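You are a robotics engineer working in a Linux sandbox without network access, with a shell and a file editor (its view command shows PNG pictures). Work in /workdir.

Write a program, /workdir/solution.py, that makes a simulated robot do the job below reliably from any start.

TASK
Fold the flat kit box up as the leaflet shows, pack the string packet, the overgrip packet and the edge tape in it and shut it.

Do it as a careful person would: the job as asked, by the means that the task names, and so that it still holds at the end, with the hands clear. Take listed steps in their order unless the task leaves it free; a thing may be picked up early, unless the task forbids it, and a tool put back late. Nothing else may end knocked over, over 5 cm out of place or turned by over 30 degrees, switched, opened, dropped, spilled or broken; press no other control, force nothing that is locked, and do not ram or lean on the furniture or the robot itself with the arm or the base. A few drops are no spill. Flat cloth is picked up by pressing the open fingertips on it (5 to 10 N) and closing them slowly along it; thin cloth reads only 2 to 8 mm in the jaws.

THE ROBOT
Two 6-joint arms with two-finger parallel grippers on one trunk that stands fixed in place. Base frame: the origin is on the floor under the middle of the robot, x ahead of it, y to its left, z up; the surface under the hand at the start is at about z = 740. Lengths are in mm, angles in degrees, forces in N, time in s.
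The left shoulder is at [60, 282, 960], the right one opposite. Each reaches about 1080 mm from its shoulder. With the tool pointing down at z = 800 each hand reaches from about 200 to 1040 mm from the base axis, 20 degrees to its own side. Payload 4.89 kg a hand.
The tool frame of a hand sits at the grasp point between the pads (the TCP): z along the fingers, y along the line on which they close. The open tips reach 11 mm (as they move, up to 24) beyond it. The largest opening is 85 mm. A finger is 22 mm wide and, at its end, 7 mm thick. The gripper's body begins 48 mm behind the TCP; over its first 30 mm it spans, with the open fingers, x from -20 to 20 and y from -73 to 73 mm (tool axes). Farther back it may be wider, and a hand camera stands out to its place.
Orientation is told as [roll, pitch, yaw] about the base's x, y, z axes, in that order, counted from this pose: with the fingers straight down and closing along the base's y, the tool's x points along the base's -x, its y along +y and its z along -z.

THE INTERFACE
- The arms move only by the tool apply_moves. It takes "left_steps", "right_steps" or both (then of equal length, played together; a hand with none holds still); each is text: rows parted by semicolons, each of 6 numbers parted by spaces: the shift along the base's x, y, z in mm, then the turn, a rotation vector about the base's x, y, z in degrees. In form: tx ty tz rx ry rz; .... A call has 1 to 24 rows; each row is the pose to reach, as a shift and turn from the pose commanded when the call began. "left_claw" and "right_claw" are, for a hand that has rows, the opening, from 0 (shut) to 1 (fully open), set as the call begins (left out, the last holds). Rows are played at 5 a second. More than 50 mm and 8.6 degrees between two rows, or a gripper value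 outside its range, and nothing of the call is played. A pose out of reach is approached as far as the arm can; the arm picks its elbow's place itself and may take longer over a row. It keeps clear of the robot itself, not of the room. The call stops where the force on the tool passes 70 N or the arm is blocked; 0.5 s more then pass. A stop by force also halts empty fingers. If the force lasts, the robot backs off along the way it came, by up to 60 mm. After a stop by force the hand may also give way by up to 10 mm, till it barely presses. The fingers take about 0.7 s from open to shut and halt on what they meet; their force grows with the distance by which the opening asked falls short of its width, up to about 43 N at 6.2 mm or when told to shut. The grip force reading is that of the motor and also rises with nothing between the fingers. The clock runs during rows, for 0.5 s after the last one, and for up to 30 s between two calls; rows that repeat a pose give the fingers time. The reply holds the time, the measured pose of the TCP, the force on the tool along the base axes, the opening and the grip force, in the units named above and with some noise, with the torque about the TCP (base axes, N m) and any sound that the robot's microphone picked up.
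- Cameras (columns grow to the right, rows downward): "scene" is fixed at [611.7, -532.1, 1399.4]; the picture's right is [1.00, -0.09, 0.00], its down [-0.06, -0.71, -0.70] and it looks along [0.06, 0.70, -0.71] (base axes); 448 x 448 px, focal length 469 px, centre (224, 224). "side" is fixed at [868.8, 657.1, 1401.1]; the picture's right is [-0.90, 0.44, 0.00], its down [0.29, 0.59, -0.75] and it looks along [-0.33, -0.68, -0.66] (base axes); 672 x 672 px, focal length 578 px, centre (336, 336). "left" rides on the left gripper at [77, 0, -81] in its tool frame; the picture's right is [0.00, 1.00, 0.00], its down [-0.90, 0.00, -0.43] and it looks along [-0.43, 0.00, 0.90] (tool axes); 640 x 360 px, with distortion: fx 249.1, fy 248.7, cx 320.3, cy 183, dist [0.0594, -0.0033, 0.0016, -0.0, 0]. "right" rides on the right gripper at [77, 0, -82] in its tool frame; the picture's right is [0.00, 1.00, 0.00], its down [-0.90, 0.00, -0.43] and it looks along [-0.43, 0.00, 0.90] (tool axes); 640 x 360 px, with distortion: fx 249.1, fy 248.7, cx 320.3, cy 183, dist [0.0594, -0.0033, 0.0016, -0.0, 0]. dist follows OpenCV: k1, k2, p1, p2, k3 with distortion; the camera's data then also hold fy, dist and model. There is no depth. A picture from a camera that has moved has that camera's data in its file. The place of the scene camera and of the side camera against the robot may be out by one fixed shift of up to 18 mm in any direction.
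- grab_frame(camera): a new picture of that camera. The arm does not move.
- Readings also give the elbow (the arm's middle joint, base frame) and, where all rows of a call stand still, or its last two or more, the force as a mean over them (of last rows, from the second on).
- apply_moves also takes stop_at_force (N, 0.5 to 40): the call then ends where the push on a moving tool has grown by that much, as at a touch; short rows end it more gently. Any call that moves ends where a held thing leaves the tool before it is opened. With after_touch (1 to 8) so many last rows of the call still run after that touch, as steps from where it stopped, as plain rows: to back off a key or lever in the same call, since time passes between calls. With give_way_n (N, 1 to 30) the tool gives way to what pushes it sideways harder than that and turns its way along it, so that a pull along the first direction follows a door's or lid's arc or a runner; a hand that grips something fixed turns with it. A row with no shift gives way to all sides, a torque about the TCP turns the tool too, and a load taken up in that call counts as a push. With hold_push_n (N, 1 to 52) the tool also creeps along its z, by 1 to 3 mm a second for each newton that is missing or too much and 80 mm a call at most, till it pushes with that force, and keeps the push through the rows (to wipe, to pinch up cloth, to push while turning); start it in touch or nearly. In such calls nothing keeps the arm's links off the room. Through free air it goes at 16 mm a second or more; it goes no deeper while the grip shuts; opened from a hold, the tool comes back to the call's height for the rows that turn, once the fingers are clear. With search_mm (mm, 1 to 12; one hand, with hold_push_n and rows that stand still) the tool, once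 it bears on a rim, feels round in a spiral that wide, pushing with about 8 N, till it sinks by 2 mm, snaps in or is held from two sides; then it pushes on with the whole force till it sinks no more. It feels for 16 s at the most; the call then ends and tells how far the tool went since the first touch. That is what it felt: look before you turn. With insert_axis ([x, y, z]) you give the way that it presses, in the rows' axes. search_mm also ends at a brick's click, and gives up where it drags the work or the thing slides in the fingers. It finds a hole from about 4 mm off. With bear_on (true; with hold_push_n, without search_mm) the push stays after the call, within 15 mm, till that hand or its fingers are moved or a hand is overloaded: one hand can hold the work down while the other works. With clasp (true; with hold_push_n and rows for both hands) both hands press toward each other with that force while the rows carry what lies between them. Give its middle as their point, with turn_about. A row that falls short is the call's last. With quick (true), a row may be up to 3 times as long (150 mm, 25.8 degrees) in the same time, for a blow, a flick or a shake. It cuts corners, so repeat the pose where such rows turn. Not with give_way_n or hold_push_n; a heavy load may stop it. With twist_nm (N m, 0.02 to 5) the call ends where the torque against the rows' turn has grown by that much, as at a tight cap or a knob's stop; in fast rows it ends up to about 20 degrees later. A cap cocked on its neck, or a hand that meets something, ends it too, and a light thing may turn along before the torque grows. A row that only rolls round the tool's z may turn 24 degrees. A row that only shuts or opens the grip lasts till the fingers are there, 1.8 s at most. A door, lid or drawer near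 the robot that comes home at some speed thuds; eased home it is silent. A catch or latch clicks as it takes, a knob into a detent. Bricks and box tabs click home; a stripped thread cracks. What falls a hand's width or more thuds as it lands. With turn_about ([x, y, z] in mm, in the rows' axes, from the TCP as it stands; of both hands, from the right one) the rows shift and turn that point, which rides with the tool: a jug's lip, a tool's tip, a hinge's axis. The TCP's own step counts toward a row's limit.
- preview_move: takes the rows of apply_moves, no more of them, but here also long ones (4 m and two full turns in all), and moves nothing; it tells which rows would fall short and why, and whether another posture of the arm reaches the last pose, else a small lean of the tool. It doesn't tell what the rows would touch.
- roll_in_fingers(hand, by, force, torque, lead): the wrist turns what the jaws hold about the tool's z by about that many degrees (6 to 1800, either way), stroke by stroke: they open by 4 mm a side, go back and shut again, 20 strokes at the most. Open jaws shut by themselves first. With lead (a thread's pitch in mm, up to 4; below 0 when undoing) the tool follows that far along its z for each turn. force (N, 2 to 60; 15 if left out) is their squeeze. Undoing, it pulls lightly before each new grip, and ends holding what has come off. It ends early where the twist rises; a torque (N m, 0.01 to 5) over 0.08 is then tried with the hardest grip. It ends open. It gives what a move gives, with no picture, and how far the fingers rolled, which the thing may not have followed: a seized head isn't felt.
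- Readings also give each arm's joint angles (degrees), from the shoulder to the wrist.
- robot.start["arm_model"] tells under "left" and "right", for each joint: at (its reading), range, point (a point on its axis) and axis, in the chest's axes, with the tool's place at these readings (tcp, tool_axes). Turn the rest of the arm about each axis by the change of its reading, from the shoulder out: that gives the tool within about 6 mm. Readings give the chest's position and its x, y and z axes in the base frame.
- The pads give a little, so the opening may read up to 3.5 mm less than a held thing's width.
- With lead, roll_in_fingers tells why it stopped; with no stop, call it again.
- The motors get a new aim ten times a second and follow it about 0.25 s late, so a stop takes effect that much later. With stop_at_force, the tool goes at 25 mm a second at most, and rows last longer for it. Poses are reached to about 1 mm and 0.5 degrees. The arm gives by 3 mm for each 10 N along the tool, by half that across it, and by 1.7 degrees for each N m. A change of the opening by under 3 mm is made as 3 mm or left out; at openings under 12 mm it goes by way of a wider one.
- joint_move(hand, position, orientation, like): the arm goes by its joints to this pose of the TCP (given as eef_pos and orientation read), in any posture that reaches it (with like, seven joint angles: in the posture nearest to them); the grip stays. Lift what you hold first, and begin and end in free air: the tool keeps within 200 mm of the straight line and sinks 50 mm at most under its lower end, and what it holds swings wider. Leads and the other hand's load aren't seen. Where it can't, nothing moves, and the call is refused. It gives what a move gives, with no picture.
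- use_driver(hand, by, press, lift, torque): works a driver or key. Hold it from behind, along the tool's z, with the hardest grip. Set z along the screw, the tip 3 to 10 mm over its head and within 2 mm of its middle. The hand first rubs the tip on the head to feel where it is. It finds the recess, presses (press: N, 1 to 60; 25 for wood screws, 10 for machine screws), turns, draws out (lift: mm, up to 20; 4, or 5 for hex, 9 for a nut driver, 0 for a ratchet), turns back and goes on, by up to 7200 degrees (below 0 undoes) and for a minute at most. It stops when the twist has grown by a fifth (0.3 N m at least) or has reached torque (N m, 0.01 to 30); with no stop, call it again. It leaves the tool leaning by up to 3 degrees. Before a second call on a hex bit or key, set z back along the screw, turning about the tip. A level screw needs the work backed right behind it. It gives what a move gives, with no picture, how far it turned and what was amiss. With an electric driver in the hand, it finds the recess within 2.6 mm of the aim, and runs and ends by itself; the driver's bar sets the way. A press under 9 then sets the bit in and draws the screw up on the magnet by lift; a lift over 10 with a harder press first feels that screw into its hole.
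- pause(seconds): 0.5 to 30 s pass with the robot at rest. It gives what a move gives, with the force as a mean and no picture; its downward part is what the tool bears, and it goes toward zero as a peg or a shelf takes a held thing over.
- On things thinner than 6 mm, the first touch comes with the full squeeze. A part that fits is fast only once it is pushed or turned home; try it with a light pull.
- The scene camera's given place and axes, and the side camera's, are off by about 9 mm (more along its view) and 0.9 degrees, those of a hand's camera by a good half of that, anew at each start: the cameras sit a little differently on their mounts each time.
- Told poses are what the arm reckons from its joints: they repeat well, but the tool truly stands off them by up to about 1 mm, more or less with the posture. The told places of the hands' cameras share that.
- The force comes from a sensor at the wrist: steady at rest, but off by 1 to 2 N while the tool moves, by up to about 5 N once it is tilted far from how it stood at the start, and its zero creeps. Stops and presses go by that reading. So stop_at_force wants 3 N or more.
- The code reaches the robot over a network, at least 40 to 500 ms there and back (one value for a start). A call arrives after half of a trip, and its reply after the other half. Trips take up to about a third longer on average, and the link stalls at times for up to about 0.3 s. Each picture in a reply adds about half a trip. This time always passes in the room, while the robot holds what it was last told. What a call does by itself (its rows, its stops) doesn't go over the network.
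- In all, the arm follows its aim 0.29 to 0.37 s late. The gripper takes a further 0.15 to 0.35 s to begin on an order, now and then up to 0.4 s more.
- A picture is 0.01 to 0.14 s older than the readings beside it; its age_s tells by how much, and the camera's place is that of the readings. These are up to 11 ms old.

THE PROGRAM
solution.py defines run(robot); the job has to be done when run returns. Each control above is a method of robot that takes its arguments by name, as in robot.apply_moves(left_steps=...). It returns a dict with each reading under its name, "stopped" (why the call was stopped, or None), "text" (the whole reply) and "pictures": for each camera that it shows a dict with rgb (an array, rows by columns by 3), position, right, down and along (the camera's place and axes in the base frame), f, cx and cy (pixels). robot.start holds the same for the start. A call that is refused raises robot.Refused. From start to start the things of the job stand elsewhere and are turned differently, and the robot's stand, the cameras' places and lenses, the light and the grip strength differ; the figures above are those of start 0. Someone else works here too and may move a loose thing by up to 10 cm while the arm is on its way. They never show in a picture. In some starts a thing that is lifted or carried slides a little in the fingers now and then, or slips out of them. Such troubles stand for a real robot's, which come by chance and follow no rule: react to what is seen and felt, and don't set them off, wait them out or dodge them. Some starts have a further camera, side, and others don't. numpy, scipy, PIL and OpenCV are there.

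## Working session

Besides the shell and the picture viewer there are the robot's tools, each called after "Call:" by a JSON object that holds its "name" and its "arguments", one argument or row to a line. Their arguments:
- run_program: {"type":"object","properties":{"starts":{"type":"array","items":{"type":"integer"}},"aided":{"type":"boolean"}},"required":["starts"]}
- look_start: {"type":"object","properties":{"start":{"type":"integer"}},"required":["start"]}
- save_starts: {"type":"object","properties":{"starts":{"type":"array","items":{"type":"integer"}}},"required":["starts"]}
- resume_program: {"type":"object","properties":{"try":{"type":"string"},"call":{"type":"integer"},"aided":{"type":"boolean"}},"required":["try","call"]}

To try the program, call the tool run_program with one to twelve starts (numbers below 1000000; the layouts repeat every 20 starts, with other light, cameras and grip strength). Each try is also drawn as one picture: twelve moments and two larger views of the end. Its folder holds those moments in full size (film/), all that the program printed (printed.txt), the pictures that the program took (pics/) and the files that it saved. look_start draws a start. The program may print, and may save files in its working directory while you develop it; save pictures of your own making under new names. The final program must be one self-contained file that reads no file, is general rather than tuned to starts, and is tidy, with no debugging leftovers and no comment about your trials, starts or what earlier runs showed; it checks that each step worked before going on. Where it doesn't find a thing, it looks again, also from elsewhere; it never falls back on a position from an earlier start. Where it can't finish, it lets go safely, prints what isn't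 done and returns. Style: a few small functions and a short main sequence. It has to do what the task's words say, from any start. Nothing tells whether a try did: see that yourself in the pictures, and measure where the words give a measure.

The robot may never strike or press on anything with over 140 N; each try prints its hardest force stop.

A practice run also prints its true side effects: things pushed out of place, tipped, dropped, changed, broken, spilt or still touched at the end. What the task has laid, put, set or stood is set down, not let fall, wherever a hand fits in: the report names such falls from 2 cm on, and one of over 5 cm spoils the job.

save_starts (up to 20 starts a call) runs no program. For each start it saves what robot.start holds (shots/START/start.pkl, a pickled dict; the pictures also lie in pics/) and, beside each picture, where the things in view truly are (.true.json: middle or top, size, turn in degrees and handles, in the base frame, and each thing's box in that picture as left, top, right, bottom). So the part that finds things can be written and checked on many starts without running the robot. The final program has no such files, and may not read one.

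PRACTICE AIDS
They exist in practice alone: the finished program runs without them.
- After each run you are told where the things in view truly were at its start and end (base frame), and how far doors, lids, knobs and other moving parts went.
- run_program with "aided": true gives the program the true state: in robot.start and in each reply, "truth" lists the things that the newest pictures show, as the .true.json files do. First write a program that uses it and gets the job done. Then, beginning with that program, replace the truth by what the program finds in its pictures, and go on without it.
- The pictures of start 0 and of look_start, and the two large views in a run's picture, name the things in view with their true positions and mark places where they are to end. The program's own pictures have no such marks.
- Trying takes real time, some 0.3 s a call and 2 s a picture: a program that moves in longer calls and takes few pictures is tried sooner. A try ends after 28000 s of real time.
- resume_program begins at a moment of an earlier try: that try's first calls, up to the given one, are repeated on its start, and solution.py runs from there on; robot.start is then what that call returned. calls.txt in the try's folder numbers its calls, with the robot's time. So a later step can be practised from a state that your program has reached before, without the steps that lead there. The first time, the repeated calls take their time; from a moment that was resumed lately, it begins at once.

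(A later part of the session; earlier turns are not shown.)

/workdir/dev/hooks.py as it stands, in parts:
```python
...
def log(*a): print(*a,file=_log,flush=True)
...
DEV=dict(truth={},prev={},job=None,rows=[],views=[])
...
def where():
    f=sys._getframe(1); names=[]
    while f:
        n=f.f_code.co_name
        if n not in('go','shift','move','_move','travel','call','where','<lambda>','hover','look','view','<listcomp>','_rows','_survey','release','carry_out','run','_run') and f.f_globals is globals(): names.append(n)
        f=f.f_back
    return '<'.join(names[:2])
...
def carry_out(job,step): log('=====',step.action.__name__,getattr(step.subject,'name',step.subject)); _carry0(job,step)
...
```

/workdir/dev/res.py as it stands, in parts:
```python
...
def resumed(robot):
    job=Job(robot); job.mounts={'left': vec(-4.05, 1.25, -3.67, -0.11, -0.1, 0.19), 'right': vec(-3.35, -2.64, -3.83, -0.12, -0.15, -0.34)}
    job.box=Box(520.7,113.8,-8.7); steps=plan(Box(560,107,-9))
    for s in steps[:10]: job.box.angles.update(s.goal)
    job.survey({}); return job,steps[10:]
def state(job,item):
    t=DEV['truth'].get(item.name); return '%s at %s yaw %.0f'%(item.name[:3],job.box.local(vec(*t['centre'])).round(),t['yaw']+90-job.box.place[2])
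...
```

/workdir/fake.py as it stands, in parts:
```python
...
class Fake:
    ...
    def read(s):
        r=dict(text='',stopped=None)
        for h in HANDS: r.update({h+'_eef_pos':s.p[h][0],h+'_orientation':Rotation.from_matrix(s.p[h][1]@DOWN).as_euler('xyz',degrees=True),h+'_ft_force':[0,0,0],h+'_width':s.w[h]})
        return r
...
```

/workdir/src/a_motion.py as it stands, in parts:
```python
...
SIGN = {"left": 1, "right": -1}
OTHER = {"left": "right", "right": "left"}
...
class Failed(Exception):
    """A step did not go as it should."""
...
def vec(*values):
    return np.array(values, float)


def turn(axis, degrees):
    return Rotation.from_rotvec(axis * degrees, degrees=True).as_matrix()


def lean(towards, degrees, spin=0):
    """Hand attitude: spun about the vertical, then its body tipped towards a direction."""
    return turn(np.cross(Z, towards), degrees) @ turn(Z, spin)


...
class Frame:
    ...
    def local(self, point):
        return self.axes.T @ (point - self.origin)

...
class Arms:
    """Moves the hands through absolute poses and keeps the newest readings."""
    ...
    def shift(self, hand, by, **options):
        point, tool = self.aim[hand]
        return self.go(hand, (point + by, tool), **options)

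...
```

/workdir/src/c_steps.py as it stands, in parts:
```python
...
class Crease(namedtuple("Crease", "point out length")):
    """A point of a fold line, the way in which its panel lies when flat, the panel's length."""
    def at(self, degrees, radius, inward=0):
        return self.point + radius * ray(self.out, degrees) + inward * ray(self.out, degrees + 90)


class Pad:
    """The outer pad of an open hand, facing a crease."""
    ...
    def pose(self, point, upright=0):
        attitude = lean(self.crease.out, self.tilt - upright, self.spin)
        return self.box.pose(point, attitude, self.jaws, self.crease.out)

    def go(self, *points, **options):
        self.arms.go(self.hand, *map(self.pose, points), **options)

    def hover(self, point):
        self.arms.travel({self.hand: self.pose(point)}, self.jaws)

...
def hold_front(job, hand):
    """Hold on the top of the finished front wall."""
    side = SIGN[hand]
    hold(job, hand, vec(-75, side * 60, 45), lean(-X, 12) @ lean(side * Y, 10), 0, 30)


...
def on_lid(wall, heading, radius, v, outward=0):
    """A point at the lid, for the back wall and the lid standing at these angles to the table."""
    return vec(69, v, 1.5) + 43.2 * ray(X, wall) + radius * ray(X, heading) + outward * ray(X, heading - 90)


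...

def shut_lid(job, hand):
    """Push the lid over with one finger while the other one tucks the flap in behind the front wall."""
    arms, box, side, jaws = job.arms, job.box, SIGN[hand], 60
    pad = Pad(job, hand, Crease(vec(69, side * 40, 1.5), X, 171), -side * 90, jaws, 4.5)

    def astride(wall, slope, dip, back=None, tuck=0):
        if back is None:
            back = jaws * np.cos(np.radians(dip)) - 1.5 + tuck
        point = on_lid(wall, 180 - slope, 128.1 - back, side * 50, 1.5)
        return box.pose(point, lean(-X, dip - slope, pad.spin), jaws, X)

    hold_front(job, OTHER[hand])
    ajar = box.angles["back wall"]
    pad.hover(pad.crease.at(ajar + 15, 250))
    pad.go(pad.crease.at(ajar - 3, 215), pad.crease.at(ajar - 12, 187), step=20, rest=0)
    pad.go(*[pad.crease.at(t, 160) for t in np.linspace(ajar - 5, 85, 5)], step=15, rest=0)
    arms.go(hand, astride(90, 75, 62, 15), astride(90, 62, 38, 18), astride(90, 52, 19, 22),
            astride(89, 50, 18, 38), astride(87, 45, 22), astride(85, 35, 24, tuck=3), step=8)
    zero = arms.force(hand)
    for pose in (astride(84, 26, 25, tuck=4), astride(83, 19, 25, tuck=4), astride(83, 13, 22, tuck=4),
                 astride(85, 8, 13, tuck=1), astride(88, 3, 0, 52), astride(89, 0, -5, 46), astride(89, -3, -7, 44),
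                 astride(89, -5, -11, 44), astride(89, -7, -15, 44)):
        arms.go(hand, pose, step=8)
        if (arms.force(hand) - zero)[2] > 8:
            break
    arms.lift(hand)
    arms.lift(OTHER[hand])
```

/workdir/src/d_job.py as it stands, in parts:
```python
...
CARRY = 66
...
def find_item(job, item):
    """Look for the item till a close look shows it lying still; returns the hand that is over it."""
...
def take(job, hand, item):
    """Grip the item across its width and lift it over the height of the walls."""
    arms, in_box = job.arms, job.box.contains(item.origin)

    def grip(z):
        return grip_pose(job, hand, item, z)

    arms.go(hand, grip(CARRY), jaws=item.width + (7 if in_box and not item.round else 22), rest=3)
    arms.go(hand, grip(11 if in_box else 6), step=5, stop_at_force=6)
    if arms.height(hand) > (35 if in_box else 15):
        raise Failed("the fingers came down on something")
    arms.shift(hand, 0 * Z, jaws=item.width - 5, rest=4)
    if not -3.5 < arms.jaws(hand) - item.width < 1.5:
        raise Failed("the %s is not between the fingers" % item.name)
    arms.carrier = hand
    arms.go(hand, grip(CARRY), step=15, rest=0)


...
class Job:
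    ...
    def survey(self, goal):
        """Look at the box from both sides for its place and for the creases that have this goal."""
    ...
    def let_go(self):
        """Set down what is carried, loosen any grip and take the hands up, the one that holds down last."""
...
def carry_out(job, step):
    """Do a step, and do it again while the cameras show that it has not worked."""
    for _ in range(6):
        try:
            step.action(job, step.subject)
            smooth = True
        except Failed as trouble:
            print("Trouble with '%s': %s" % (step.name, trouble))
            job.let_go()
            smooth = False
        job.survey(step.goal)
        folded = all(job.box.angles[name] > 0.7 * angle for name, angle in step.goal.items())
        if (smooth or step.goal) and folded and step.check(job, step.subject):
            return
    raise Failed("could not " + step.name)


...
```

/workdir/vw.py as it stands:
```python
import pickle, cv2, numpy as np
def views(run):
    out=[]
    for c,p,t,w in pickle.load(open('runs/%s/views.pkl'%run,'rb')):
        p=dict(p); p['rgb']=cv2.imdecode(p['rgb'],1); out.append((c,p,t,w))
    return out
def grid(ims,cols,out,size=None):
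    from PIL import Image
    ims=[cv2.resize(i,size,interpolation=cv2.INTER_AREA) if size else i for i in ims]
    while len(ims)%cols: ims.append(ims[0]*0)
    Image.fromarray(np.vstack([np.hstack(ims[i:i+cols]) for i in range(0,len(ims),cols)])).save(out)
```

```bash
cd /workdir && python3 - <<'E'
s=open('src/c_steps.py').read()
old=s[s.index('    ajar = box.angles["back wall"]'):s.index('    arms.go(hand, astride(90, 75, 62, 15)')]
new='''    wall, lid = box.angles["back wall"], box.angles["lid"]
    ahead, _, up = on_lid(wall, wall + lid, 128.1, 0) - pad.crease.point
    ajar, reach = min(np.degrees(np.arctan2(up, ahead)), 90), np.hypot(ahead, up)
    pad.hover(pad.crease.at(ajar + 15, 250))
    pad.go(pad.crease.at(ajar - 3, 215), pad.crease.at(ajar - 12, 187), step=20, rest=0)
    pad.go(*[pad.crease.at(t, reach - 11) for t in np.linspace(ajar - 5, 85, 5)], step=15, rest=0)
'''
s=s.replace(old,new)
open('src/c_steps.py','w').write(s)
E
cat > dev/r3.py <<'E'
def drop_case(job,step,u,v,yaw=0):
    item=step.subject; log('##### CASE',item.name,u,v,yaw); arms=job.arms
    hand=find_item(job,item); take(job,hand,item); att=turn(Z,-SIGN[hand]*90*item.round+yaw); v=abs(v)*SIGN[hand]
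    here=job.box.local(item.origin); arms.go(hand,job.box.pose(vec(8,np.clip(here[1],-180,180),CARRY),att,item.width),job.box.pose(vec(8,v,CARRY),att,item.width),job.box.pose(vec(u,v,CARRY),att,item.width),step=25,rest=2)
    arms.carrier=None; arms.shift(hand,0*Z,jaws=item.width+10,rest=3); job.let_go(); job.survey({})
    item.tries=1; a=state(job,item); t0=DEV['t']
    try: carry_out(job,step); ok='OK'
    except Failed as e: ok='FAILED %s'%e
    log('RESULT',u,v,yaw,'|',a,'->',state(job,item),ok,'%.0fs'%(DEV['t']-t0))
    return ok=='OK'
FAIL={}
_go0=Arms.go
def _go(s,*a,**k):
    n=sys._getframe(1).f_code.co_name
    if FAIL.get(n):
        FAIL[n][0]-=1
        if FAIL[n][0]==0: FAIL[n].pop(0); raise Failed('forced')
    return _go0(s,*a,**k)
Arms.go=_go
def _run(robot):
    job,steps=resumed(robot)
    carry_out(job,steps[0]); carry_out(job,steps[1])
    for c in [(8,112),(8,100),(8,85),(8,56),(8,25)]:
        if not drop_case(job,steps[2],*c): return
    carry_out(job,steps[3])
    FAIL['shut_lid']=[2,5]
    carry_out(job,steps[4])
E
./mk3 dev/hooks.py dev/res.py dev/r3.py
```

```text
(no output)
```

Call:
{"name": "resume_program", "arguments": {
  "try": "034_start40",
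  "call": 263,
  "aided": true
}}

```text
start 40: the program ran to its end; ended at 801 s after 204 calls; force stops 0; side effects: edge tape was let fall 2 cm into its place; picture: runs/037_start40/film.png
truly, at the start (base frame, mm): flat kit box middle [560.0, 107.0, 741.0], turned -99.0 degrees; string packet middle [609.0, 364.0, 748.0], turned -127.0 degrees; flat kit box inside top [562.0, 107.0, 743.0], turned -99.0 degrees; overgrip packet middle [600.0, -195.0, 749.0], turned -121.0 degrees; edge tape middle [686.0, -179.0, 749.0], turned -91.0 degrees; flat kit box left side middle [580.0, 224.0, 741.0], turned to 0.0 degrees (shut 90.0, open 0.0); flat kit box left back ear middle [669.0, 209.0, 741.0], turned to 0.0 degrees (shut 90.0, open 0.0); flat kit box left front ear middle [488.0, 239.0, 741.0], turned to -0.0 degrees (shut 90.0, open 0.0); flat kit box right side middle [541.0, -9.0, 741.0], turned to 0.0 degrees (shut 90.0, open 0.0); flat kit box left lid wing middle [755.0, 185.0, 741.0], turned to 0.0 degrees (shut 90.0, open 0.0); flat kit box right back ear middle [630.0, -24.0, 741.0], turned to 0.0 degrees (shut 90.0, open 0.0); flat kit box right front ear middle [450.0, 6.0, 741.0], turned to -0.0 degrees (shut 90.0, open 0.0); flat kit box back wall middle [650.0, 92.0, 741.0], turned to -0.0 degrees (shut 90.0, open 0.0); flat kit box right lid wing middle [719.0, -29.0, 741.0], turned to 0.0 degrees (shut 90.0, open 0.0)
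truly, at the end (base frame, mm): flat kit box middle [522.0, 113.0, 741.0], turned -99.0 degrees; string packet middle [538.0, 165.0, 751.0], turned -99.0 degrees; flat kit box inside top [524.0, 113.0, 743.0], turned -99.0 degrees; overgrip packet middle [522.0, 57.0, 752.0], turned -99.0 degrees; edge tape middle [519.0, 34.0, 784.0], turned -81.0 degrees; flat kit box right lid wing middle [657.0, 0.0, 817.0], turned to 93.6 degrees (shut 90.0, open 0.0); flat kit box left lid wing middle [685.0, 179.0, 817.0], turned to 93.2 degrees (shut 90.0, open 0.0); flat kit box right back ear middle [577.0, 31.0, 763.0], turned to 87.0 degrees (shut 90.0, open 0.0); flat kit box left back ear middle [599.0, 174.0, 763.0], turned to 87.3 degrees (shut 90.0, open 0.0); flat kit box right side middle [507.0, 18.0, 763.0], turned to 89.1 degrees (shut 90.0, open 0.0); flat kit box left side middle [537.0, 209.0, 763.0], turned to 89.1 degrees (shut 90.0, open 0.0); flat kit box lid middle [678.0, 88.0, 802.0], turned to 0.3 degrees (shut 90.0, open 0.0); flat kit box lid flap middle [727.0, 81.0, 855.0], turned to 65.5 degrees (shut 90.0, open 0.0); flat kit box back wall middle [608.0, 100.0, 754.0], turned to 34.1 degrees (shut 90.0, open 0.0); flat kit box wall top middle [457.0, 124.0, 785.0], turned to 88.6 degrees (shut 90.0, open 0.0); flat kit box inner wall middle [461.0, 123.0, 764.0], turned to 90.5 degrees (shut 90.0, open 0.0)
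truly, parts that move: flat kit box left side turns from 90 (shut) to 0 (open) degrees: 0 at the start, 0 to 89.1 on the way, 89.1 at the end; flat kit box left back ear turns from 90 (shut) to 0 (open) degrees: 0 at the start, 0 to 87.4 on the way, 87.3 at the end; flat kit box left front ear turns from 90 (shut) to 0 (open) degrees: -0 at the start, -0 to -0 on the way, -0 at the end; flat kit box right side turns from 90 (shut) to 0 (open) degrees: 0 at the start, 0 to 89.1 on the way, 89.1 at the end; flat kit box left lid wing turns from 90 (shut) to 0 (open) degrees: 0 at the start, 0 to 93.2 on the way, 93.2 at the end; flat kit box right back ear turns from 90 (shut) to 0 (open) degrees: 0 at the start, 0 to 87.1 on the way, 87 at the end; flat kit box right front ear turns from 90 (shut) to 0 (open) degrees: -0 at the start, -0 to 89.5 on the way, 89.5 at the end; flat kit box back wall turns from 90 (shut) to 0 (open) degrees: -0 at the start, -0 to 35 on the way, 34.1 at the end
Trouble with 'pack the edge tape': the edge tape is not between the fingers
Trouble with 'pack the edge tape': the edge tape is not between the fingers
Trouble with 'pack the edge tape': the edge tape is not between the fingers
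Trouble with 'pack the edge tape': the edge tape is not between the fingers
Trouble with 'pack the edge tape': the edge tape is not between the fingers
Trouble with 'pack the edge tape': the edge tape is not between the fingers
```

```bash
cd /workdir && grep RESULT runs/037_start40/log.txt; awk '/##### CASE edge/{p=1} p' runs/037_start40/log.txt | grep -v "^survey\|^surround\|^lift\|SPOT edg False\|^find_item" | cut -c1-170 | head -60; ls runs/037_start40/film runs/037_start40/pics | head -30
```

```text
RESULT 8 -112 0 | edg at [   6. -135.   26.] yaw 90 -> edg at [ 8. -2. 12.] yaw 165 OK 47s
RESULT 8 -100 0 | edg at [   7. -158.    9.] yaw 14 -> edg at [ 8. -3. 12.] yaw 14 OK 26s
RESULT 8 -85 0 | edg at [  8. -81.  44.] yaw 20 -> edg at [  8. -79.  44.] yaw 18 FAILED could not pack the edge tape 106s
##### CASE edge tape 8 112 0
   SPOT edg True [0.5 1.3] 60.6 z 749.0 local [ 207.7 -262.4]
   SPOT edg True [0.2 0.5] 81.7 z 749.0 local [ 207.5 -263.1]
_go<take t557 r(207.7 -263.2 71.8) F(0.3 0.4 0.0) w73 | 
_go<take t560 r(207.1 -263.2 12.1) F(-0.1 0.1 0.1) w73 | 
_go<take t563 r(207.1 -263.1 6.6) F(0.3 0.0 -0.2) w50 | 
_go<take t564 r(207.2 -263.2 66.3) F(-0.4 0.3 -0.6) w50 | edg(207.4 -263.7 69.0)y9
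_go<drop_case t568 r(7.7 -112.0 66.2) F(0.1 -0.1 -0.5) w50 | edg(7.5 -112.9 69.0)y9
_go<drop_case t570 r(7.7 -112.0 68.6) F(-0.1 -0.2 -0.3) w62 | edg(7.0 -135.3 26.0)y90
_go<let_go t571 r(7.7 -112.0 71.2) F(0.2 -0.1 -0.2) w72 | 
_go<lift t573 r(7.7 -111.7 91.5) F(0.0 0.5 -1.0) w72 | 
_go<lift t574 r(8.0 -112.3 192.6) F(-0.1 0.2 -0.8) w72 | 
SURVEY t576 [522.3 113.3  -8.8] err [0.3 0.3] 0.3 m 0.79 BW=37/35
===== pack edge tape
   GLIMPSE edg 19 [-0.2  7. ] z 766.0 local [   5.1 -128. ]
drag_clear<pack t578 r(5.1 -169.7 109.6) F(0.6 -0.8 -1.3) w0 | 
_go<drag_clear t579 r(5.4 -147.3 59.5) F(0.5 -1.1 -0.8) w0 | 
_go<drag_clear t581 r(5.4 -142.2 50.4) F(0.9 -1.0 -0.8) w0 | 
_go<drag_clear t583 r(5.9 -142.2 50.3) F(-0.9 -2.0 6.1) w0 | 
_go<drag_clear t587 r(5.3 -210.4 20.0) F(0.4 -0.0 -1.1) w0 | edg(5.1 -152.3 9.0)y165
_go<drag_clear t588 r(5.6 -203.5 23.4) F(0.3 -1.6 -1.2) w0 | 
_go<drag_clear t591 r(5.1 -233.5 86.2) F(0.6 -0.8 -1.7) w0 | 
_go<let_go t593 r(5.1 -233.6 86.2) F(0.5 -0.7 -1.7) w10 | 
_go<lift t594 r(5.2 -233.7 106.5) F(0.7 -1.0 -2.1) w10 | 
_go<lift t596 r(5.8 -233.7 190.6) F(1.1 -0.4 -2.1) w10 | 
SURVEY t598 [522.3 113.9  -9. ] err [0.2 1. ] 0.1 m 0.78 BW=37/35
   SPOT edg True [0.8 1.2] 65.6 z 749.0 local [   6.2 -151.7]
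   SPOT edg True [-0.5  0.5] 14.2 z 749.0 local [   5.1 -152.5]
_go<take t603 r(5.2 -152.1 71.5) F(0.5 0.5 0.0) w73 | 
_go<take t606 r(5.2 -152.0 11.2) F(0.3 0.5 0.4) w73 | 
_go<take t608 r(5.2 -152.0 5.6) F(0.1 0.3 0.2) w49 | 
_go<take t610 r(5.0 -152.3 65.9) F(-0.2 0.5 -0.7) w49 | edg(4.7 -153.1 69.0)y165
_go<stow t612 r(7.8 -2.6 65.7) F(0.2 0.2 -0.4) w49 | edg(7.2 -2.8 69.0)y165
_go<stow t614 r(7.7 -2.5 65.5) F(0.2 0.2 -0.6) w49 | 
_go<stow t618 r(8.1 -2.4 8.7) F(0.4 0.8 0.1) w49 | edg(8.2 -2.7 12.0)y165
_go<stow t620 r(8.1 -2.5 10.4) F(0.3 0.2 0.0) w58 | 
_go<stow t621 r(7.9 -2.5 79.9) F(0.2 0.6 -0.8) w58 | 
SURVEY t623 [522.5 113.6  -8.9] err [0.4 0.7] 0.2 m 0.80 BW=37/35
   GLIMPSE edg 19 [-0.8  0.8] z 752.0 local [ 7.  -1.8]
   SPOT edg True [-1.  1.] 15.3 z 752.0 local [ 6.8 -1.6]
RESULT 8 -112 0 | edg at [   6. -135.   26.] yaw 90 -> edg at [ 8. -2. 12.] yaw 165 OK 47s
##### CASE edge tape 8 100 0
   SPOT edg True [-2.3 -1.9] -74.7 z 752.0 local [ 6.  -4.7]
   SPOT edg True [0.4 2.5] -75.3 z 752.0 local [8.  0.1]
_go<take t629 r(7.5 -0.4 71.7) F(0.4 0.4 -0.1) w73 | RFE=90
_go<take t632 r(7.6 -0.1 16.7) F(0.4 0.6 0.4) w73 | 
_go<take t634 r(7.6 -0.1 11.0) F(0.2 0.3 -0.1) w49 | 
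_go<take t636 r(7.8 -0.0 65.7) F(0.2 -0.1 -1.3) w49 | edg(8.0 -2.4 67.0)y165
_go<drop_case t638 r(7.5 -100.6 65.4) F(0.3 0.7 -0.6) w49 | edg(7.5 -102.7 67.0)y165
_go<drop_case t640 r(7.5 -100.6 68.0) F(0.2 0.1 -0.3) w62 | edg(7.0 -157.4 9.0)y14
_go<let_go t642 r(7.5 -100.6 70.6) F(0.3 0.4 -0.7) w72 | 
_go<lift t643 r(7.9 -100.6 90.9) F(0.4 0.6 -0.8) w72 | 
_go<lift t644 r(7.3 -100.8 192.4) F(0.4 0.5 -0.5) w72 | 
SURVEY t646 [522.4 113.7  -8.9] err [0.3 0.8] 0.2 m 0.79 BW=37/35
===== pack edge tape
   SPOT edg True [1.4 0.6] 75.9 z 749.0 local [   8.3 -156.7]
   SPOT edg True [0.5 0.7] 75.6 z 749.0 local [   7.4 -156.7]
_go<take t652 r(7.5 -157.4 71.4) F(0.5 0.2 -0.4) w73 | 
_go<take t655 r(7.6 -157.1 11.5) F(0.4 0.3 -0.1) w73 | 
_go<take t657 r(7.6 -157.2 5.8) F(0.3 0.1 0.3) w49 | 
runs/037_start40/film:
00_485s.png
01_510s.png
02_539s.png
03_568s.png
04_598s.png
05_632s.png
06_632s.png
07_666s.png
08_704s.png
09_743s.png
10_783s.png
11_801s.png

runs/037_start40/pics:
308_right.json
308_right.png
310_left.json
310_left.png
311_right.json
311_right.png
314_left.json
314_left.png
320_right.json
320_right.png
327_left.json
327_left.png
328_right.json
328_right.png
331_right.json
```

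```bash
cd /workdir && awk '/##### CASE edge tape 8 85/{p=1} p' runs/037_start40/log.txt | grep -v "^survey\|^surround\|lift\|SPOT edg False\|^find_item" | cut -c1-170 | head -34; python3 - <<'E'
from vw import *
V=views('037_start40')
grid([v[1]['rgb'] for v in V[-3:]],2,'/tmp/g.png')
E
```

```text
##### CASE edge tape 8 85 0
   SPOT edg True [-1.8 -1.7] 76.4 z 752.0 local [ 6.7 -5.3]
   SPOT edg True [0.8 2.8] -10.6 z 752.0 local [ 8.6 -0.5]
_go<take t677 r(8.9 -0.7 71.4) F(-0.1 0.1 -0.3) w73 | 
_go<take t680 r(9.2 -0.3 17.0) F(-0.4 -0.2 0.2) w73 | 
_go<take t682 r(9.2 -0.4 11.3) F(-0.0 0.2 0.2) w49 | 
_go<take t684 r(8.8 -0.2 65.6) F(-0.3 0.8 -0.9) w49 | edg(8.2 -3.3 66.0)y15
_go<drop_case t686 r(8.0 -85.1 65.9) F(0.2 1.1 -0.4) w49 | edg(7.3 -87.5 67.0)y15
_go<drop_case t688 r(8.0 -85.1 68.5) F(0.0 1.2 0.0) w62 | edg(8.3 -81.3 44.0)y20
_go<let_go t690 r(8.0 -85.1 71.1) F(0.5 1.1 -0.1) w72 | 
SURVEY t694 [522.4 113.6  -8.9] err [0.3 0.6] 0.2 m 0.81 BW=37/35
===== pack edge tape
   GLIMPSE edg 19 [-5.5 14.7] z 784.0 local [  0.6 -67.6]
   GLIMPSE edg 19 [-5.5 14.7] z 784.0 local [  0.6 -67.6]
   GLIMPSE edg 19 [ 1.8 14.8] z 784.0 local [  7.7 -66.3]
_go<take t701 r(7.2 -67.0 71.4) F(0.3 0.0 0.0) w73 | 
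_go<take t704 r(8.1 -66.7 16.8) F(0.0 0.5 0.3) w73 | 
_go<take t706 r(7.9 -66.9 16.0) F(0.2 0.7 1.9) w69 | 
PRINT Trouble with 'pack the edge tape': the edge tape is not between the fingers
_go<let_go t708 r(8.0 -66.6 18.1) F(0.2 0.3 -0.4) w79 | 
SURVEY t713 [522.5 113.6  -8.9] err [0.4 0.7] 0.2 m 0.80 BW=37/34
   GLIMPSE edg 19 [-5.5 13.7] z 784.0 local [  0.4 -67.7]
   GLIMPSE edg 19 [-5.5 13.7] z 784.0 local [  0.4 -67.7]
   SPOT edg True [2.5 9.1] -18.9 z 784.0 local [  9.1 -70.9]
_go<take t718 r(9.0 -70.7 71.8) F(-0.0 0.3 0.0) w73 | 
_go<take t722 r(8.9 -70.7 16.6) F(0.1 0.7 0.4) w73 | 
_go<take t724 r(8.7 -70.8 16.0) F(0.2 0.0 2.3) w69 | 
PRINT Trouble with 'pack the edge tape': the edge tape is not between the fingers
_go<let_go t726 r(9.1 -70.7 18.1) F(0.1 0.0 -0.1) w79 | 
SURVEY t730 [522.4 113.6  -8.9] err [0.3 0.6] 0.3 m 0.80 BW=36/34
   GLIMPSE edg 19 [-4.6 14.3] z 784.0 local [  1.2 -66.9]
   GLIMPSE edg 19 [-4.6 14.3] z 784.0 local [  1.2 -66.9]
   SPOT edg True [2.7 9.7] 71.5 z 784.0 local [  9.2 -70.3]
_go<take t736 r(9.2 -70.6 71.7) F(-0.1 0.4 0.0) w73 | 
```

View /tmp/g.png

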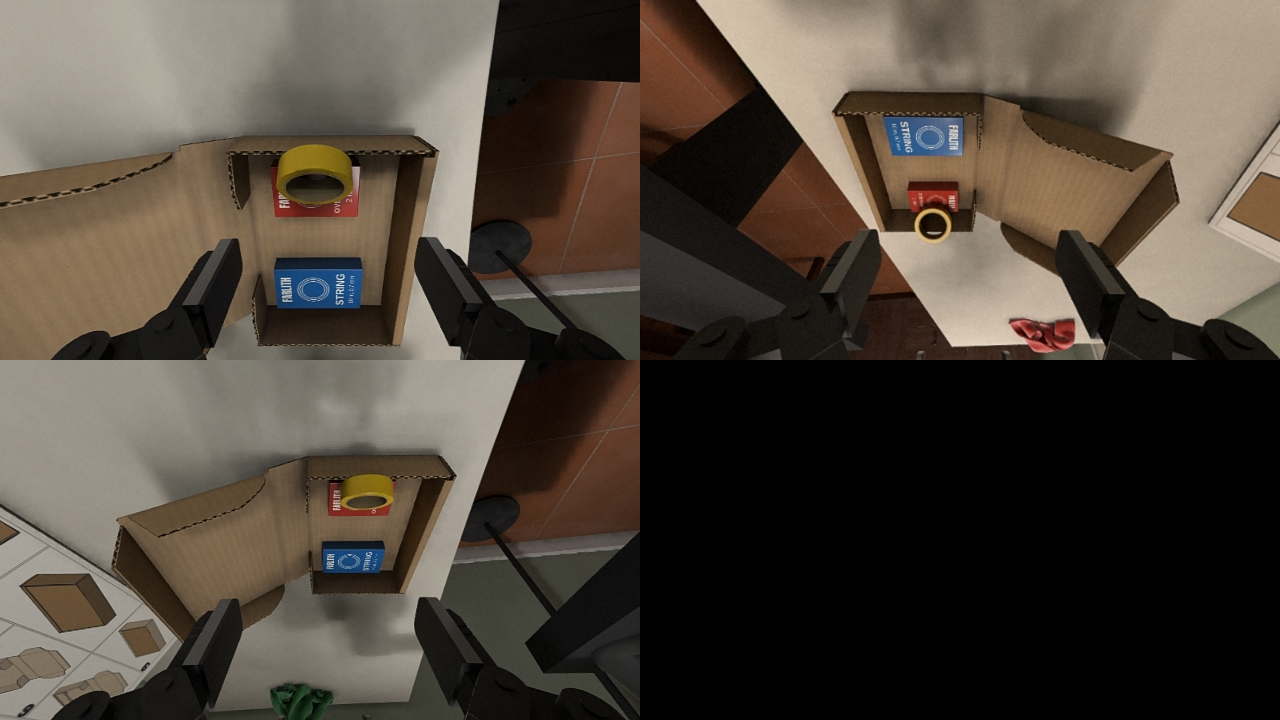

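```bash
cd /workdir && sed -i 's/jaws=item.width + (7 if in_box and not item.round else 22), rest=3)/jaws=item.width + (9 if in_box else 22), rest=3)/' src/d_job.py && sed -i 's/for c in \[(8,112),(8,100),(8,85),(8,56),(8,25)\]:/for c in [(8,85),(8,56),(8,25),(8,92)]:/; s/        if not drop_case(job,steps\[2\],\*c): return/        if not drop_case(job,steps[2],*c): break/' dev/r3.py && sed -i "s/'_rows',/'_rows','_go',/" dev/hooks.py && ./mk3 dev/hooks.py dev/res.py dev/r3.py && tail -9 dev/r3.py
```

```text
Arms.go=_go
def _run(robot):
    job,steps=resumed(robot)
    carry_out(job,steps[0]); carry_out(job,steps[1])
    for c in [(8,85),(8,56),(8,25),(8,92)]:
        if not drop_case(job,steps[2],*c): break
    carry_out(job,steps[3])
    FAIL['shut_lid']=[2,5]
    carry_out(job,steps[4])
```

Call:
{"name": "resume_program", "arguments": {
  "try": "034_start40",
  "call": 263,
  "aided": true
}}

```text
start 40: the program crashed; ended at 1044 s after 357 calls; force stops 0; side effects: none; picture: runs/038_start40/film.png
truly, at the start (base frame, mm): flat kit box middle [560.0, 107.0, 741.0], turned -99.0 degrees; string packet middle [609.0, 364.0, 748.0], turned -127.0 degrees; flat kit box inside top [562.0, 107.0, 743.0], turned -99.0 degrees; overgrip packet middle [600.0, -195.0, 749.0], turned -121.0 degrees; edge tape middle [686.0, -179.0, 749.0], turned -91.0 degrees; flat kit box left side middle [580.0, 224.0, 741.0], turned to 0.0 degrees (shut 90.0, open 0.0); flat kit box left back ear middle [669.0, 209.0, 741.0], turned to 0.0 degrees (shut 90.0, open 0.0); flat kit box left front ear middle [488.0, 239.0, 741.0], turned to -0.0 degrees (shut 90.0, open 0.0); flat kit box right side middle [541.0, -9.0, 741.0], turned to 0.0 degrees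 (shut 90.0, open 0.0); flat kit box left lid wing middle [755.0, 185.0, 741.0], turned to 0.0 degrees (shut 90.0, open 0.0); flat kit box right back ear middle [630.0, -24.0, 741.0], turned to 0.0 degrees (shut 90.0, open 0.0); flat kit box right front ear middle [450.0, 6.0, 741.0], turned to -0.0 degrees (shut 90.0, open 0.0); flat kit box back wall middle [650.0, 92.0, 741.0], turned to -0.0 degrees (shut 90.0, open 0.0); flat kit box right lid wing middle [719.0, -29.0, 741.0], turned to 0.0 degrees (shut 90.0, open 0.0)
truly, at the end (base frame, mm): flat kit box middle [517.0, 129.0, 741.0], turned -90.0 degrees; string packet middle [527.0, 183.0, 751.0], turned -90.0 degrees; flat kit box inside top [519.0, 129.0, 743.0], turned -90.0 degrees; overgrip packet middle [525.0, 73.0, 752.0], turned -90.0 degrees; edge tape middle [526.0, 122.0, 752.0], turned -78.0 degrees; flat kit box left lid wing middle [590.0, 222.0, 840.0], turned to 87.0 degrees (shut 90.0, open 0.0); flat kit box right lid wing middle [588.0, 36.0, 840.0], turned to 87.0 degrees (shut 90.0, open 0.0); flat kit box lid flap middle [581.0, 129.0, 907.0], turned to 65.6 degrees (shut 90.0, open 0.0); flat kit box lid middle [605.0, 129.0, 839.0], turned to 45.5 degrees (shut 90.0, open 0.0); flat kit box left back ear middle [585.0, 201.0, 763.0], turned to 87.4 degrees (shut 90.0, open 0.0); flat kit box right back ear middle [583.0, 56.0, 763.0], turned to 87.1 degrees (shut 90.0, open 0.0); flat kit box right side middle [516.0, 32.0, 763.0], turned to 89.1 degrees (shut 90.0, open 0.0); flat kit box left side middle [518.0, 226.0, 763.0], turned to 89.1 degrees (shut 90.0, open 0.0); flat kit box back wall middle [600.0, 129.0, 758.0], turned to 51.4 degrees (shut 90.0, open 0.0); flat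 kit box wall top middle [451.0, 130.0, 785.0], turned to 88.1 degrees (shut 90.0, open 0.0); flat kit box inner wall middle [455.0, 130.0, 764.0], turned to 90.9 degrees (shut 90.0, open 0.0)
truly, parts that move: flat kit box left side turns from 90 (shut) to 0 (open) degrees: 0 at the start, 0 to 89.1 on the way, 89.1 at the end; flat kit box left back ear turns from 90 (shut) to 0 (open) degrees: 0 at the start, 0 to 100.9 on the way, 87.4 at the end; flat kit box left front ear turns from 90 (shut) to 0 (open) degrees: -0 at the start, -0 to -0 on the way, -0 at the end; flat kit box right side turns from 90 (shut) to 0 (open) degrees: 0 at the start, 0 to 89.1 on the way, 89.1 at the end; flat kit box left lid wing turns from 90 (shut) to 0 (open) degrees: 0 at the start, 0 to 93.2 on the way, 87 at the end; flat kit box right back ear turns from 90 (shut) to 0 (open) degrees: 0 at the start, 0 to 88.8 on the way, 87.1 at the end; flat kit box right front ear turns from 90 (shut) to 0 (open) degrees: -0 at the start, -0 to 89.5 on the way, 89.5 at the end; flat kit box back wall turns from 90 (shut) to 0 (open) degrees: -0 at the start, -0 to 90.6 on the way, 51.4 at the end
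Trouble with 'shut the lid': forced
Trouble with 'shut the lid': forced
Traceback (most recent call last):
  File "solution.py", line 1204, in run
    try: _run(Spy(robot))
         ~~~~^^^^^^^^^^^^
  File "solution.py", line 1253, in _run
    carry_out(job,steps[4])
    ~~~~~~~~~^^^^^^^^^^^^^^
  File "solution.py", line 1186, in carry_out
    def carry_out(job,step): log('=====',step.action.__name__,getattr(step.subject,'name',step.subject)); _carry0(job,step)
                                                                                                          ~~~~~~~^^^^^^^^^^
  File "solution.py", line 1106, in carry_out
    raise Failed("could not " + step.name)
<run_path>.Failed: could not shut the lid
```

```bash
cd /workdir && grep RESULT runs/038_start40/log.txt; awk '/===== shut_lid/{p=1} p' runs/038_start40/log.txt | grep -v "^survey\|^surround\|^lift\|^hold\|^touch\|SPOT edg False\|^find_item" | cut -c1-170 | head -70
```

```text
RESULT 8 -85 0 | edg at [  8. -80.  44.] yaw 12 -> edg at [ 7. -8. 21.] yaw 15 OK 48s
RESULT 8 -56 0 | edg at [  8. -70.  31.] yaw 15 -> edg at [  9. -10.  21.] yaw 16 OK 26s
RESULT 8 -25 0 | edg at [ 11. -20.  24.] yaw 23 -> edg at [  8. -10.  21.] yaw 19 OK 24s
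RESULT 8 -92 0 | edg at [  7. -74.  42.] yaw 12 -> edg at [ 8. -7. 21.] yaw 13 OK 60s
===== shut_lid left
shut_lid t818 l(205.1 39.2 189.8) F(0.6 -0.0 -0.7) w60 | 
shut_lid t821 l(214.7 41.1 71.8) F(1.0 0.6 -0.3) w60 | BW=32
shut_lid t824 l(53.9 41.4 163.4) F(1.5 -0.1 -1.2) w60 | RBE=89 BW=80 LID=6 edg(7.9 -7.3 13.0)y13
shut_lid t829 l(-13.8 51.0 93.9) F(-0.2 0.7 1.5) w61 | LBE=89 BW=88 LID=55 FL=100
PRINT Trouble with 'shut the lid': forced
let_go t831 l(-12.8 50.9 95.9) F(0.3 -0.5 1.2) w71 | FL=88
SURVEY t840 [521.9 116.1  -8.9] err [0.9 0.2] 0.2 m 0.83 BW=44/43 LID=26/26 FL=64/66 LW=52/93 RW=49/94
shut_lid t852 l(87.8 39.7 249.9) F(1.0 -0.3 -0.6) w60 | 
shut_lid t854 l(155.1 39.9 150.0) F(0.6 -0.9 -0.5) w60 | BW=42
shut_lid t857 l(53.1 39.6 159.4) F(1.2 -0.8 -1.0) w60 | BW=61 LID=32
shut_lid t862 l(-14.4 50.2 92.8) F(0.0 0.4 1.3) w61 | BW=81 LID=65 FL=88 str(7.8 53.8 12.0)y-0
shut_lid t863 l(-20.0 49.8 77.7) F(-1.6 -0.3 0.9) w61 | LBE=89 BW=84 LID=71 FL=96
shut_lid t865 l(-22.7 50.0 65.8) F(-1.7 0.9 -0.2) w61 | LID=77 LW=92 RW=92 FL=100
shut_lid t866 l(-24.3 49.9 56.7) F(-1.5 0.6 -0.1) w61 | BW=86 LID=81
PRINT Trouble with 'shut the lid': forced
let_go t868 l(-24.3 50.0 59.3) F(-0.4 0.6 -0.4) w71 | FL=88 box(522.0 116.0 -9.1)
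SURVEY t877 [521.6 116.   -8.7] err [0.6 0. ] 0.0 m 0.98 BW=48/46 LID=42/43 FL=66/66 LW=98/92 RW=96/92
shut_lid t889 l(19.9 39.4 253.8) F(0.5 0.4 -0.8) w60 | 
shut_lid t892 l(111.6 40.3 176.7) F(0.6 -0.2 -0.6) w60 | 
shut_lid t894 l(52.2 40.3 155.4) F(0.8 0.0 -1.2) w60 | BW=54 LID=56 FL=71
shut_lid t898 l(-14.2 50.7 94.2) F(-0.2 0.5 1.7) w64 | BW=76 LID=62 LW=90 RW=90 FL=92
shut_lid t900 l(-20.1 50.5 79.2) F(0.2 0.9 2.3) w65 | LBE=92 BW=80 LID=64 FL=98
shut_lid t901 l(-22.6 50.3 66.9) F(-1.4 0.4 0.7) w65 | LBE=89 BW=83 LID=68 FL=102
shut_lid t902 l(-23.2 50.3 58.5) F(-2.6 0.7 1.1) w65 | LID=72 FL=104
shut_lid t903 l(-26.5 50.6 54.9) F(-1.1 -1.7 1.0) w65 | LID=73 FL=102
shut_lid t904 l(-35.3 50.9 52.6) F(0.3 -0.1 2.1) w63 | BW=85 LID=79 FL=87
shut_lid t905 l(-39.6 50.9 51.4) F(4.6 0.6 3.6) w64 | BW=90 LID=74 FL=93
shut_lid t906 l(-41.6 50.7 47.1) F(6.0 0.1 4.5) w65 | 
shut_lid t907 l(-41.4 50.6 45.5) F(4.5 -0.3 4.9) w65 | 
shut_lid t908 l(-41.4 50.6 44.4) F(2.7 0.4 8.6) w65 | 
SURVEY t918 [520.8 119.6  -6.7] err [0.7 0.7] 0.3 m 0.97 BW=52/50 LID=42/44 FL=66/66 LW=89/90 RW=90/90
shut_lid t930 l(-2.1 40.0 251.2) F(0.2 -0.3 -1.0) w60 | 
shut_lid t933 l(96.8 39.3 181.9) F(0.0 0.0 -0.9) w60 | 
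shut_lid t935 l(52.5 39.3 154.7) F(0.9 -0.1 -0.1) w60 | BW=54 LID=54 FL=76
shut_lid t939 l(-12.5 50.3 94.8) F(5.0 2.6 2.5) w66 | LBE=101 BW=72 LID=60 LW=87 RW=88 FL=96 str(8.0 53.7 16.0)y1 ove(6.8 -56.2 17.0)y1 edg(7.0 -6.9 16.0)y13
shut_lid t941 l(-19.9 50.0 78.9) F(-0.4 0.4 2.0) w66 | LBE=91 BW=80 LID=64 str(8.0 53.7 11.0)y1 ove(7.8 -56.1 12.0)y1 edg(8.0 -6.7 12.0)y13
shut_lid t942 l(-22.5 49.6 67.7) F(-1.1 0.7 1.2) w66 | LBE=89 BW=83 LID=67 FL=100
shut_lid t943 l(-23.9 49.4 58.6) F(-1.7 1.1 1.0) w66 | LID=71 FL=102
shut_lid t944 l(-26.4 49.7 54.4) F(-1.1 0.8 0.5) w66 | FL=100
shut_lid t945 l(-35.1 49.8 52.3) F(0.4 -1.0 0.6) w64 | BW=85 LID=79 FL=87
shut_lid t948 l(-39.7 49.7 50.5) F(6.0 0.9 4.7) w65 | BW=91 LID=73 FL=93
shut_lid t948 l(-39.7 49.7 50.5) F(6.0 0.9 4.7) w65 | 
shut_lid t949 l(-41.4 50.3 46.7) F(6.9 -0.5 5.4) w66 | box(520.0 121.0 -6.3)
shut_lid t950 l(-41.8 50.2 45.5) F(5.4 0.5 7.5) w66 | 
shut_lid t951 l(-42.2 50.4 44.6) F(2.4 0.5 11.8) w66 | 
SURVEY t960 [519.6 123.2  -4.2] err [0.6 0.2] 0.1 m 0.97 BW=53/51 LID=43/45 FL=66/66 LW=89/87 RW=84/87
shut_lid t973 l(-7.6 40.0 249.6) F(0.7 -0.0 -1.5) w60 | 
shut_lid t976 l(91.1 39.4 183.6) F(0.5 -0.7 -1.1) w60 | 
shut_lid t978 l(52.1 39.8 154.9) F(0.6 0.2 -0.9) w60 | 
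shut_lid t983 l(-14.9 49.4 94.6) F(-0.4 0.5 1.7) w65 | BW=76 LID=61 LW=86 RW=86 FL=90
shut_lid t984 l(-20.2 49.5 80.0) F(-0.8 0.1 2.4) w65 | LBE=90 BW=80 LID=64 FL=96
shut_lid t986 l(-23.1 49.5 67.9) F(-0.6 0.9 0.9) w66 | LBE=89 BW=83 LID=68 FL=100
shut_lid t987 l(-24.3 49.4 59.5) F(-0.5 1.5 1.0) w66 | LID=71 FL=102
shut_lid t988 l(-26.9 49.5 54.7) F(-1.3 0.6 0.9) w65 | FL=100
shut_lid t989 l(-35.4 49.9 53.7) F(-0.1 -0.2 1.8) w64 | BW=85 LID=78 LW=87 RW=87 FL=87
shut_lid t990 l(-40.5 49.9 52.1) F(4.4 0.8 4.1) w64 | BW=90 LID=74 FL=93
shut_lid t991 l(-42.4 49.8 47.2) F(6.8 -0.2 4.8) w65 | FL=95
shut_lid t992 l(-42.3 49.6 45.4) F(5.0 0.2 4.2) w65 | 
shut_lid t993 l(-42.2 49.7 44.3) F(2.3 1.3 6.8) w65 | 
SURVEY t1002 [518.7 126.6  -2.3] err [0.7 0.6] -0.1 m 0.98 BW=54/51 LID=43/45 FL=67/66 LW=82/87 RW=83/87
shut_lid t1015 l(-10.2 40.1 249.5) F(0.7 -0.3 -0.1) w60 | 
shut_lid t1017 l(89.8 40.4 183.3) F(0.9 -0.5 -0.8) w60 | 
shut_lid t1019 l(52.8 39.6 154.0) F(1.0 -0.3 -0.5) w60 | 
shut_lid t1024 l(-14.8 50.3 94.4) F(0.6 -0.2 1.9) w65 | LBE=89 BW=76 LID=61 LW=86 RW=86 FL=91
shut_lid t1026 l(-20.2 50.3 79.3) F(-0.7 1.8 2.1) w65 | LBE=91 BW=80 LID=64 FL=97
shut_lid t1027 l(-22.6 49.9 67.2) F(-1.3 1.4 0.9) w65 | LBE=89 BW=83 LID=68 FL=101
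shut_lid t1028 l(-23.8 49.8 58.7) F(-1.3 1.1 1.1) w65 | LID=71 FL=103
shut_lid t1029 l(-26.2 49.8 54.4) F(-0.9 0.4 0.3) w66 | FL=101
shut_lid t1030 l(-35.4 49.6 53.0) F(-0.3 0.3 2.0) w64 | BW=85 LID=78 LW=87 RW=87 FL=86
```

```bash
cd /workdir && python3 - <<'E'
s=open('src/c_steps.py').read()
a=s.index('def shut_lid')
s=s[:a]+'''def shut_lid(job, hand):
    """Push the lid over with one finger while the other one tucks the flap in behind the front wall.

    The more the lid has been bent before, the more the back wall lags behind it.
    """
    arms, box, side, jaws = job.arms, job.box, SIGN[hand], 60
    pad = Pad(job, hand, Crease(vec(69, side * 40, 1.5), X, 171), -side * 90, jaws, 4.5)
    bent = box.angles["lid"]

    def astride(wall, slope, dip, back=None, tuck=0):
        if back is None:
            back = jaws * np.cos(np.radians(dip)) - 1.5 + tuck
        lag = 0.015 * max(bent, 0) * max(slope - 20, 0)
        point = on_lid(wall - lag, 180 - slope, 128.1 - back, side * 50, 1.5)
        return box.pose(point, lean(-X, dip - slope, pad.spin), jaws, X)

    hold_front(job, OTHER[hand])
    ahead, _, up = on_lid(box.angles["back wall"], box.angles["back wall"] + bent, 128.1, 0) - pad.crease.point
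'''+s[s.index('    ajar, reach = min('):]
open('src/c_steps.py','w').write(s)
E
cat > dev/r4.py <<'E'
FAIL={}
_go0=Arms.go
def _go(s,*a,**k):
    n=sys._getframe(1).f_code.co_name
    if FAIL.get(n):
        FAIL[n][0]-=1
        if FAIL[n][0]==0: FAIL[n].pop(0); raise Failed('forced')
    return _go0(s,*a,**k)
Arms.go=_go
def _run(robot):
    job,steps=resumed(robot)
    FAIL['shut_lid']=[4]
    with suppress(Failed): carry_out(job,steps[4])
E
sed -i 's/for _ in range(6):/for _ in range(6):/' src/d_job.py; ./mk3 dev/hooks.py dev/res.py dev/r4.py; tail -32 src/c_steps.py
```

```text
    The more the lid has been bent before, the more the back wall lags behind it.
    """
    arms, box, side, jaws = job.arms, job.box, SIGN[hand], 60
    pad = Pad(job, hand, Crease(vec(69, side * 40, 1.5), X, 171), -side * 90, jaws, 4.5)
    bent = box.angles["lid"]

    def astride(wall, slope, dip, back=None, tuck=0):
        if back is None:
            back = jaws * np.cos(np.radians(dip)) - 1.5 + tuck
        lag = 0.015 * max(bent, 0) * max(slope - 20, 0)
        point = on_lid(wall - lag, 180 - slope, 128.1 - back, side * 50, 1.5)
        return box.pose(point, lean(-X, dip - slope, pad.spin), jaws, X)

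    hold_front(job, OTHER[hand])
    ahead, _, up = on_lid(box.angles["back wall"], box.angles["back wall"] + bent, 128.1, 0) - pad.crease.point
    ajar, reach = min(np.degrees(np.arctan2(up, ahead)), 90), np.hypot(ahead, up)
    pad.hover(pad.crease.at(ajar + 15, 250))
    pad.go(pad.crease.at(ajar - 3, 215), pad.crease.at(ajar - 12, 187), step=20, rest=0)
    pad.go(*[pad.crease.at(t, reach - 11) for t in np.linspace(ajar - 5, 85, 5)], step=15, rest=0)
    arms.go(hand, astride(90, 75, 62, 15), astride(90, 62, 38, 18), astride(90, 52, 19, 22),
            astride(89, 50, 18, 38), astride(87, 45, 22), astride(85, 35, 24, tuck=3), step=8)
    zero = arms.force(hand)
    for pose in (astride(84, 26, 25, tuck=4), astride(83, 19, 25, tuck=4), astride(83, 13, 22, tuck=4),
                 astride(85, 8, 13, tuck=1), astride(88, 3, 0, 52), astride(89, 0, -5, 46), astride(89, -3, -7, 44),
                 astride(89, -5, -11, 44), astride(89, -7, -15, 44)):
        arms.go(hand, pose, step=8)
        if (arms.force(hand) - zero)[2] > 8:
            break
    arms.lift(hand)
    arms.lift(OTHER[hand])
```

Call:
{"name": "resume_program", "arguments": {
  "try": "034_start40",
  "call": 263,
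  "aided": true
}}

```text
start 40: the program ran to its end; ended at 564 s after 50 calls; force stops 0; side effects: none; picture: runs/039_start40/film.png
truly, at the start (base frame, mm): flat kit box middle [560.0, 107.0, 741.0], turned -99.0 degrees; string packet middle [609.0, 364.0, 748.0], turned -127.0 degrees; flat kit box inside top [562.0, 107.0, 743.0], turned -99.0 degrees; overgrip packet middle [600.0, -195.0, 749.0], turned -121.0 degrees; edge tape middle [686.0, -179.0, 749.0], turned -91.0 degrees; flat kit box left side middle [580.0, 224.0, 741.0], turned to 0.0 degrees (shut 90.0, open 0.0); flat kit box left back ear middle [669.0, 209.0, 741.0], turned to 0.0 degrees (shut 90.0, open 0.0); flat kit box left front ear middle [488.0, 239.0, 741.0], turned to -0.0 degrees (shut 90.0, open 0.0); flat kit box right side middle [541.0, -9.0, 741.0], turned to 0.0 degrees (shut 90.0, open 0.0); flat kit box left lid wing middle [755.0, 185.0, 741.0], turned to 0.0 degrees (shut 90.0, open 0.0); flat kit box right back ear middle [630.0, -24.0, 741.0], turned to 0.0 degrees (shut 90.0, open 0.0); flat kit box right front ear middle [450.0, 6.0, 741.0], turned to -0.0 degrees (shut 90.0, open 0.0); flat kit box back wall middle [650.0, 92.0, 741.0], turned to -0.0 degrees (shut 90.0, open 0.0); flat kit box right lid wing middle [719.0, -29.0, 741.0], turned to 0.0 degrees (shut 90.0, open 0.0)
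truly, at the end (base frame, mm): flat kit box middle [521.0, 111.0, 741.0], turned -99.0 degrees; string packet middle [609.0, 364.0, 748.0], turned -127.0 degrees; flat kit box inside top [523.0, 111.0, 743.0], turned -99.0 degrees; overgrip packet middle [600.0, -195.0, 749.0], turned -121.0 degrees; edge tape middle [686.0, -179.0, 749.0], turned -91.0 degrees; flat kit box right lid wing middle [512.0, 20.0, 766.0], turned to 92.2 degrees (shut 90.0, open 0.0); flat kit box left lid wing middle [540.0, 201.0, 766.0], turned to 91.9 degrees (shut 90.0, open 0.0); flat kit box right back ear middle [575.0, 30.0, 763.0], turned to 89.3 degrees (shut 90.0, open 0.0); flat kit box left back ear middle [597.0, 172.0, 763.0], turned to 89.3 degrees (shut 90.0, open 0.0); flat kit box right side middle [506.0, 16.0, 763.0], turned to 89.7 degrees (shut 90.0, open 0.0); flat kit box left side middle [536.0, 207.0, 763.0], turned to 89.7 degrees (shut 90.0, open 0.0); flat kit box lid middle [528.0, 110.0, 782.0], turned to 94.6 degrees (shut 90.0, open 0.0); flat kit box back wall middle [590.0, 100.0, 763.0], turned to 87.2 degrees (shut 90.0, open 0.0); flat kit box wall top middle [456.0, 121.0, 785.0], turned to 88.5 degrees (shut 90.0, open 0.0); flat kit box lid flap middle [464.0, 120.0, 763.0], turned to 85.0 degrees (shut 90.0, open 0.0); flat kit box inner wall middle [460.0, 121.0, 764.0], turned to 90.6 degrees (shut 90.0, open 0.0)
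truly, parts that move: flat kit box left side turns from 90 (shut) to 0 (open) degrees: 0 at the start, 0 to 89.8 on the way, 89.7 at the end; flat kit box left back ear turns from 90 (shut) to 0 (open) degrees: 0 at the start, 0 to 97.8 on the way, 89.3 at the end; flat kit box left front ear turns from 90 (shut) to 0 (open) degrees: -0 at the start, -0 to -0 on the way, -0 at the end; flat kit box right side turns from 90 (shut) to 0 (open) degrees: 0 at the start, 0 to 89.8 on the way, 89.7 at the end; flat kit box left lid wing turns from 90 (shut) to 0 (open) degrees: 0 at the start, 0 to 93.2 on the way, 91.9 at the end; flat kit box right back ear turns from 90 (shut) to 0 (open) degrees: 0 at the start, 0 to 89.3 on the way, 89.3 at the end; flat kit box right front ear turns from 90 (shut) to 0 (open) degrees: -0 at the start, -0 to -0 on the way, -0 at the end; flat kit box back wall turns from 90 (shut) to 0 (open) degrees: -0 at the start, -0 to 90.6 on the way, 87.2 at the end
Trouble with 'shut the lid': forced
```

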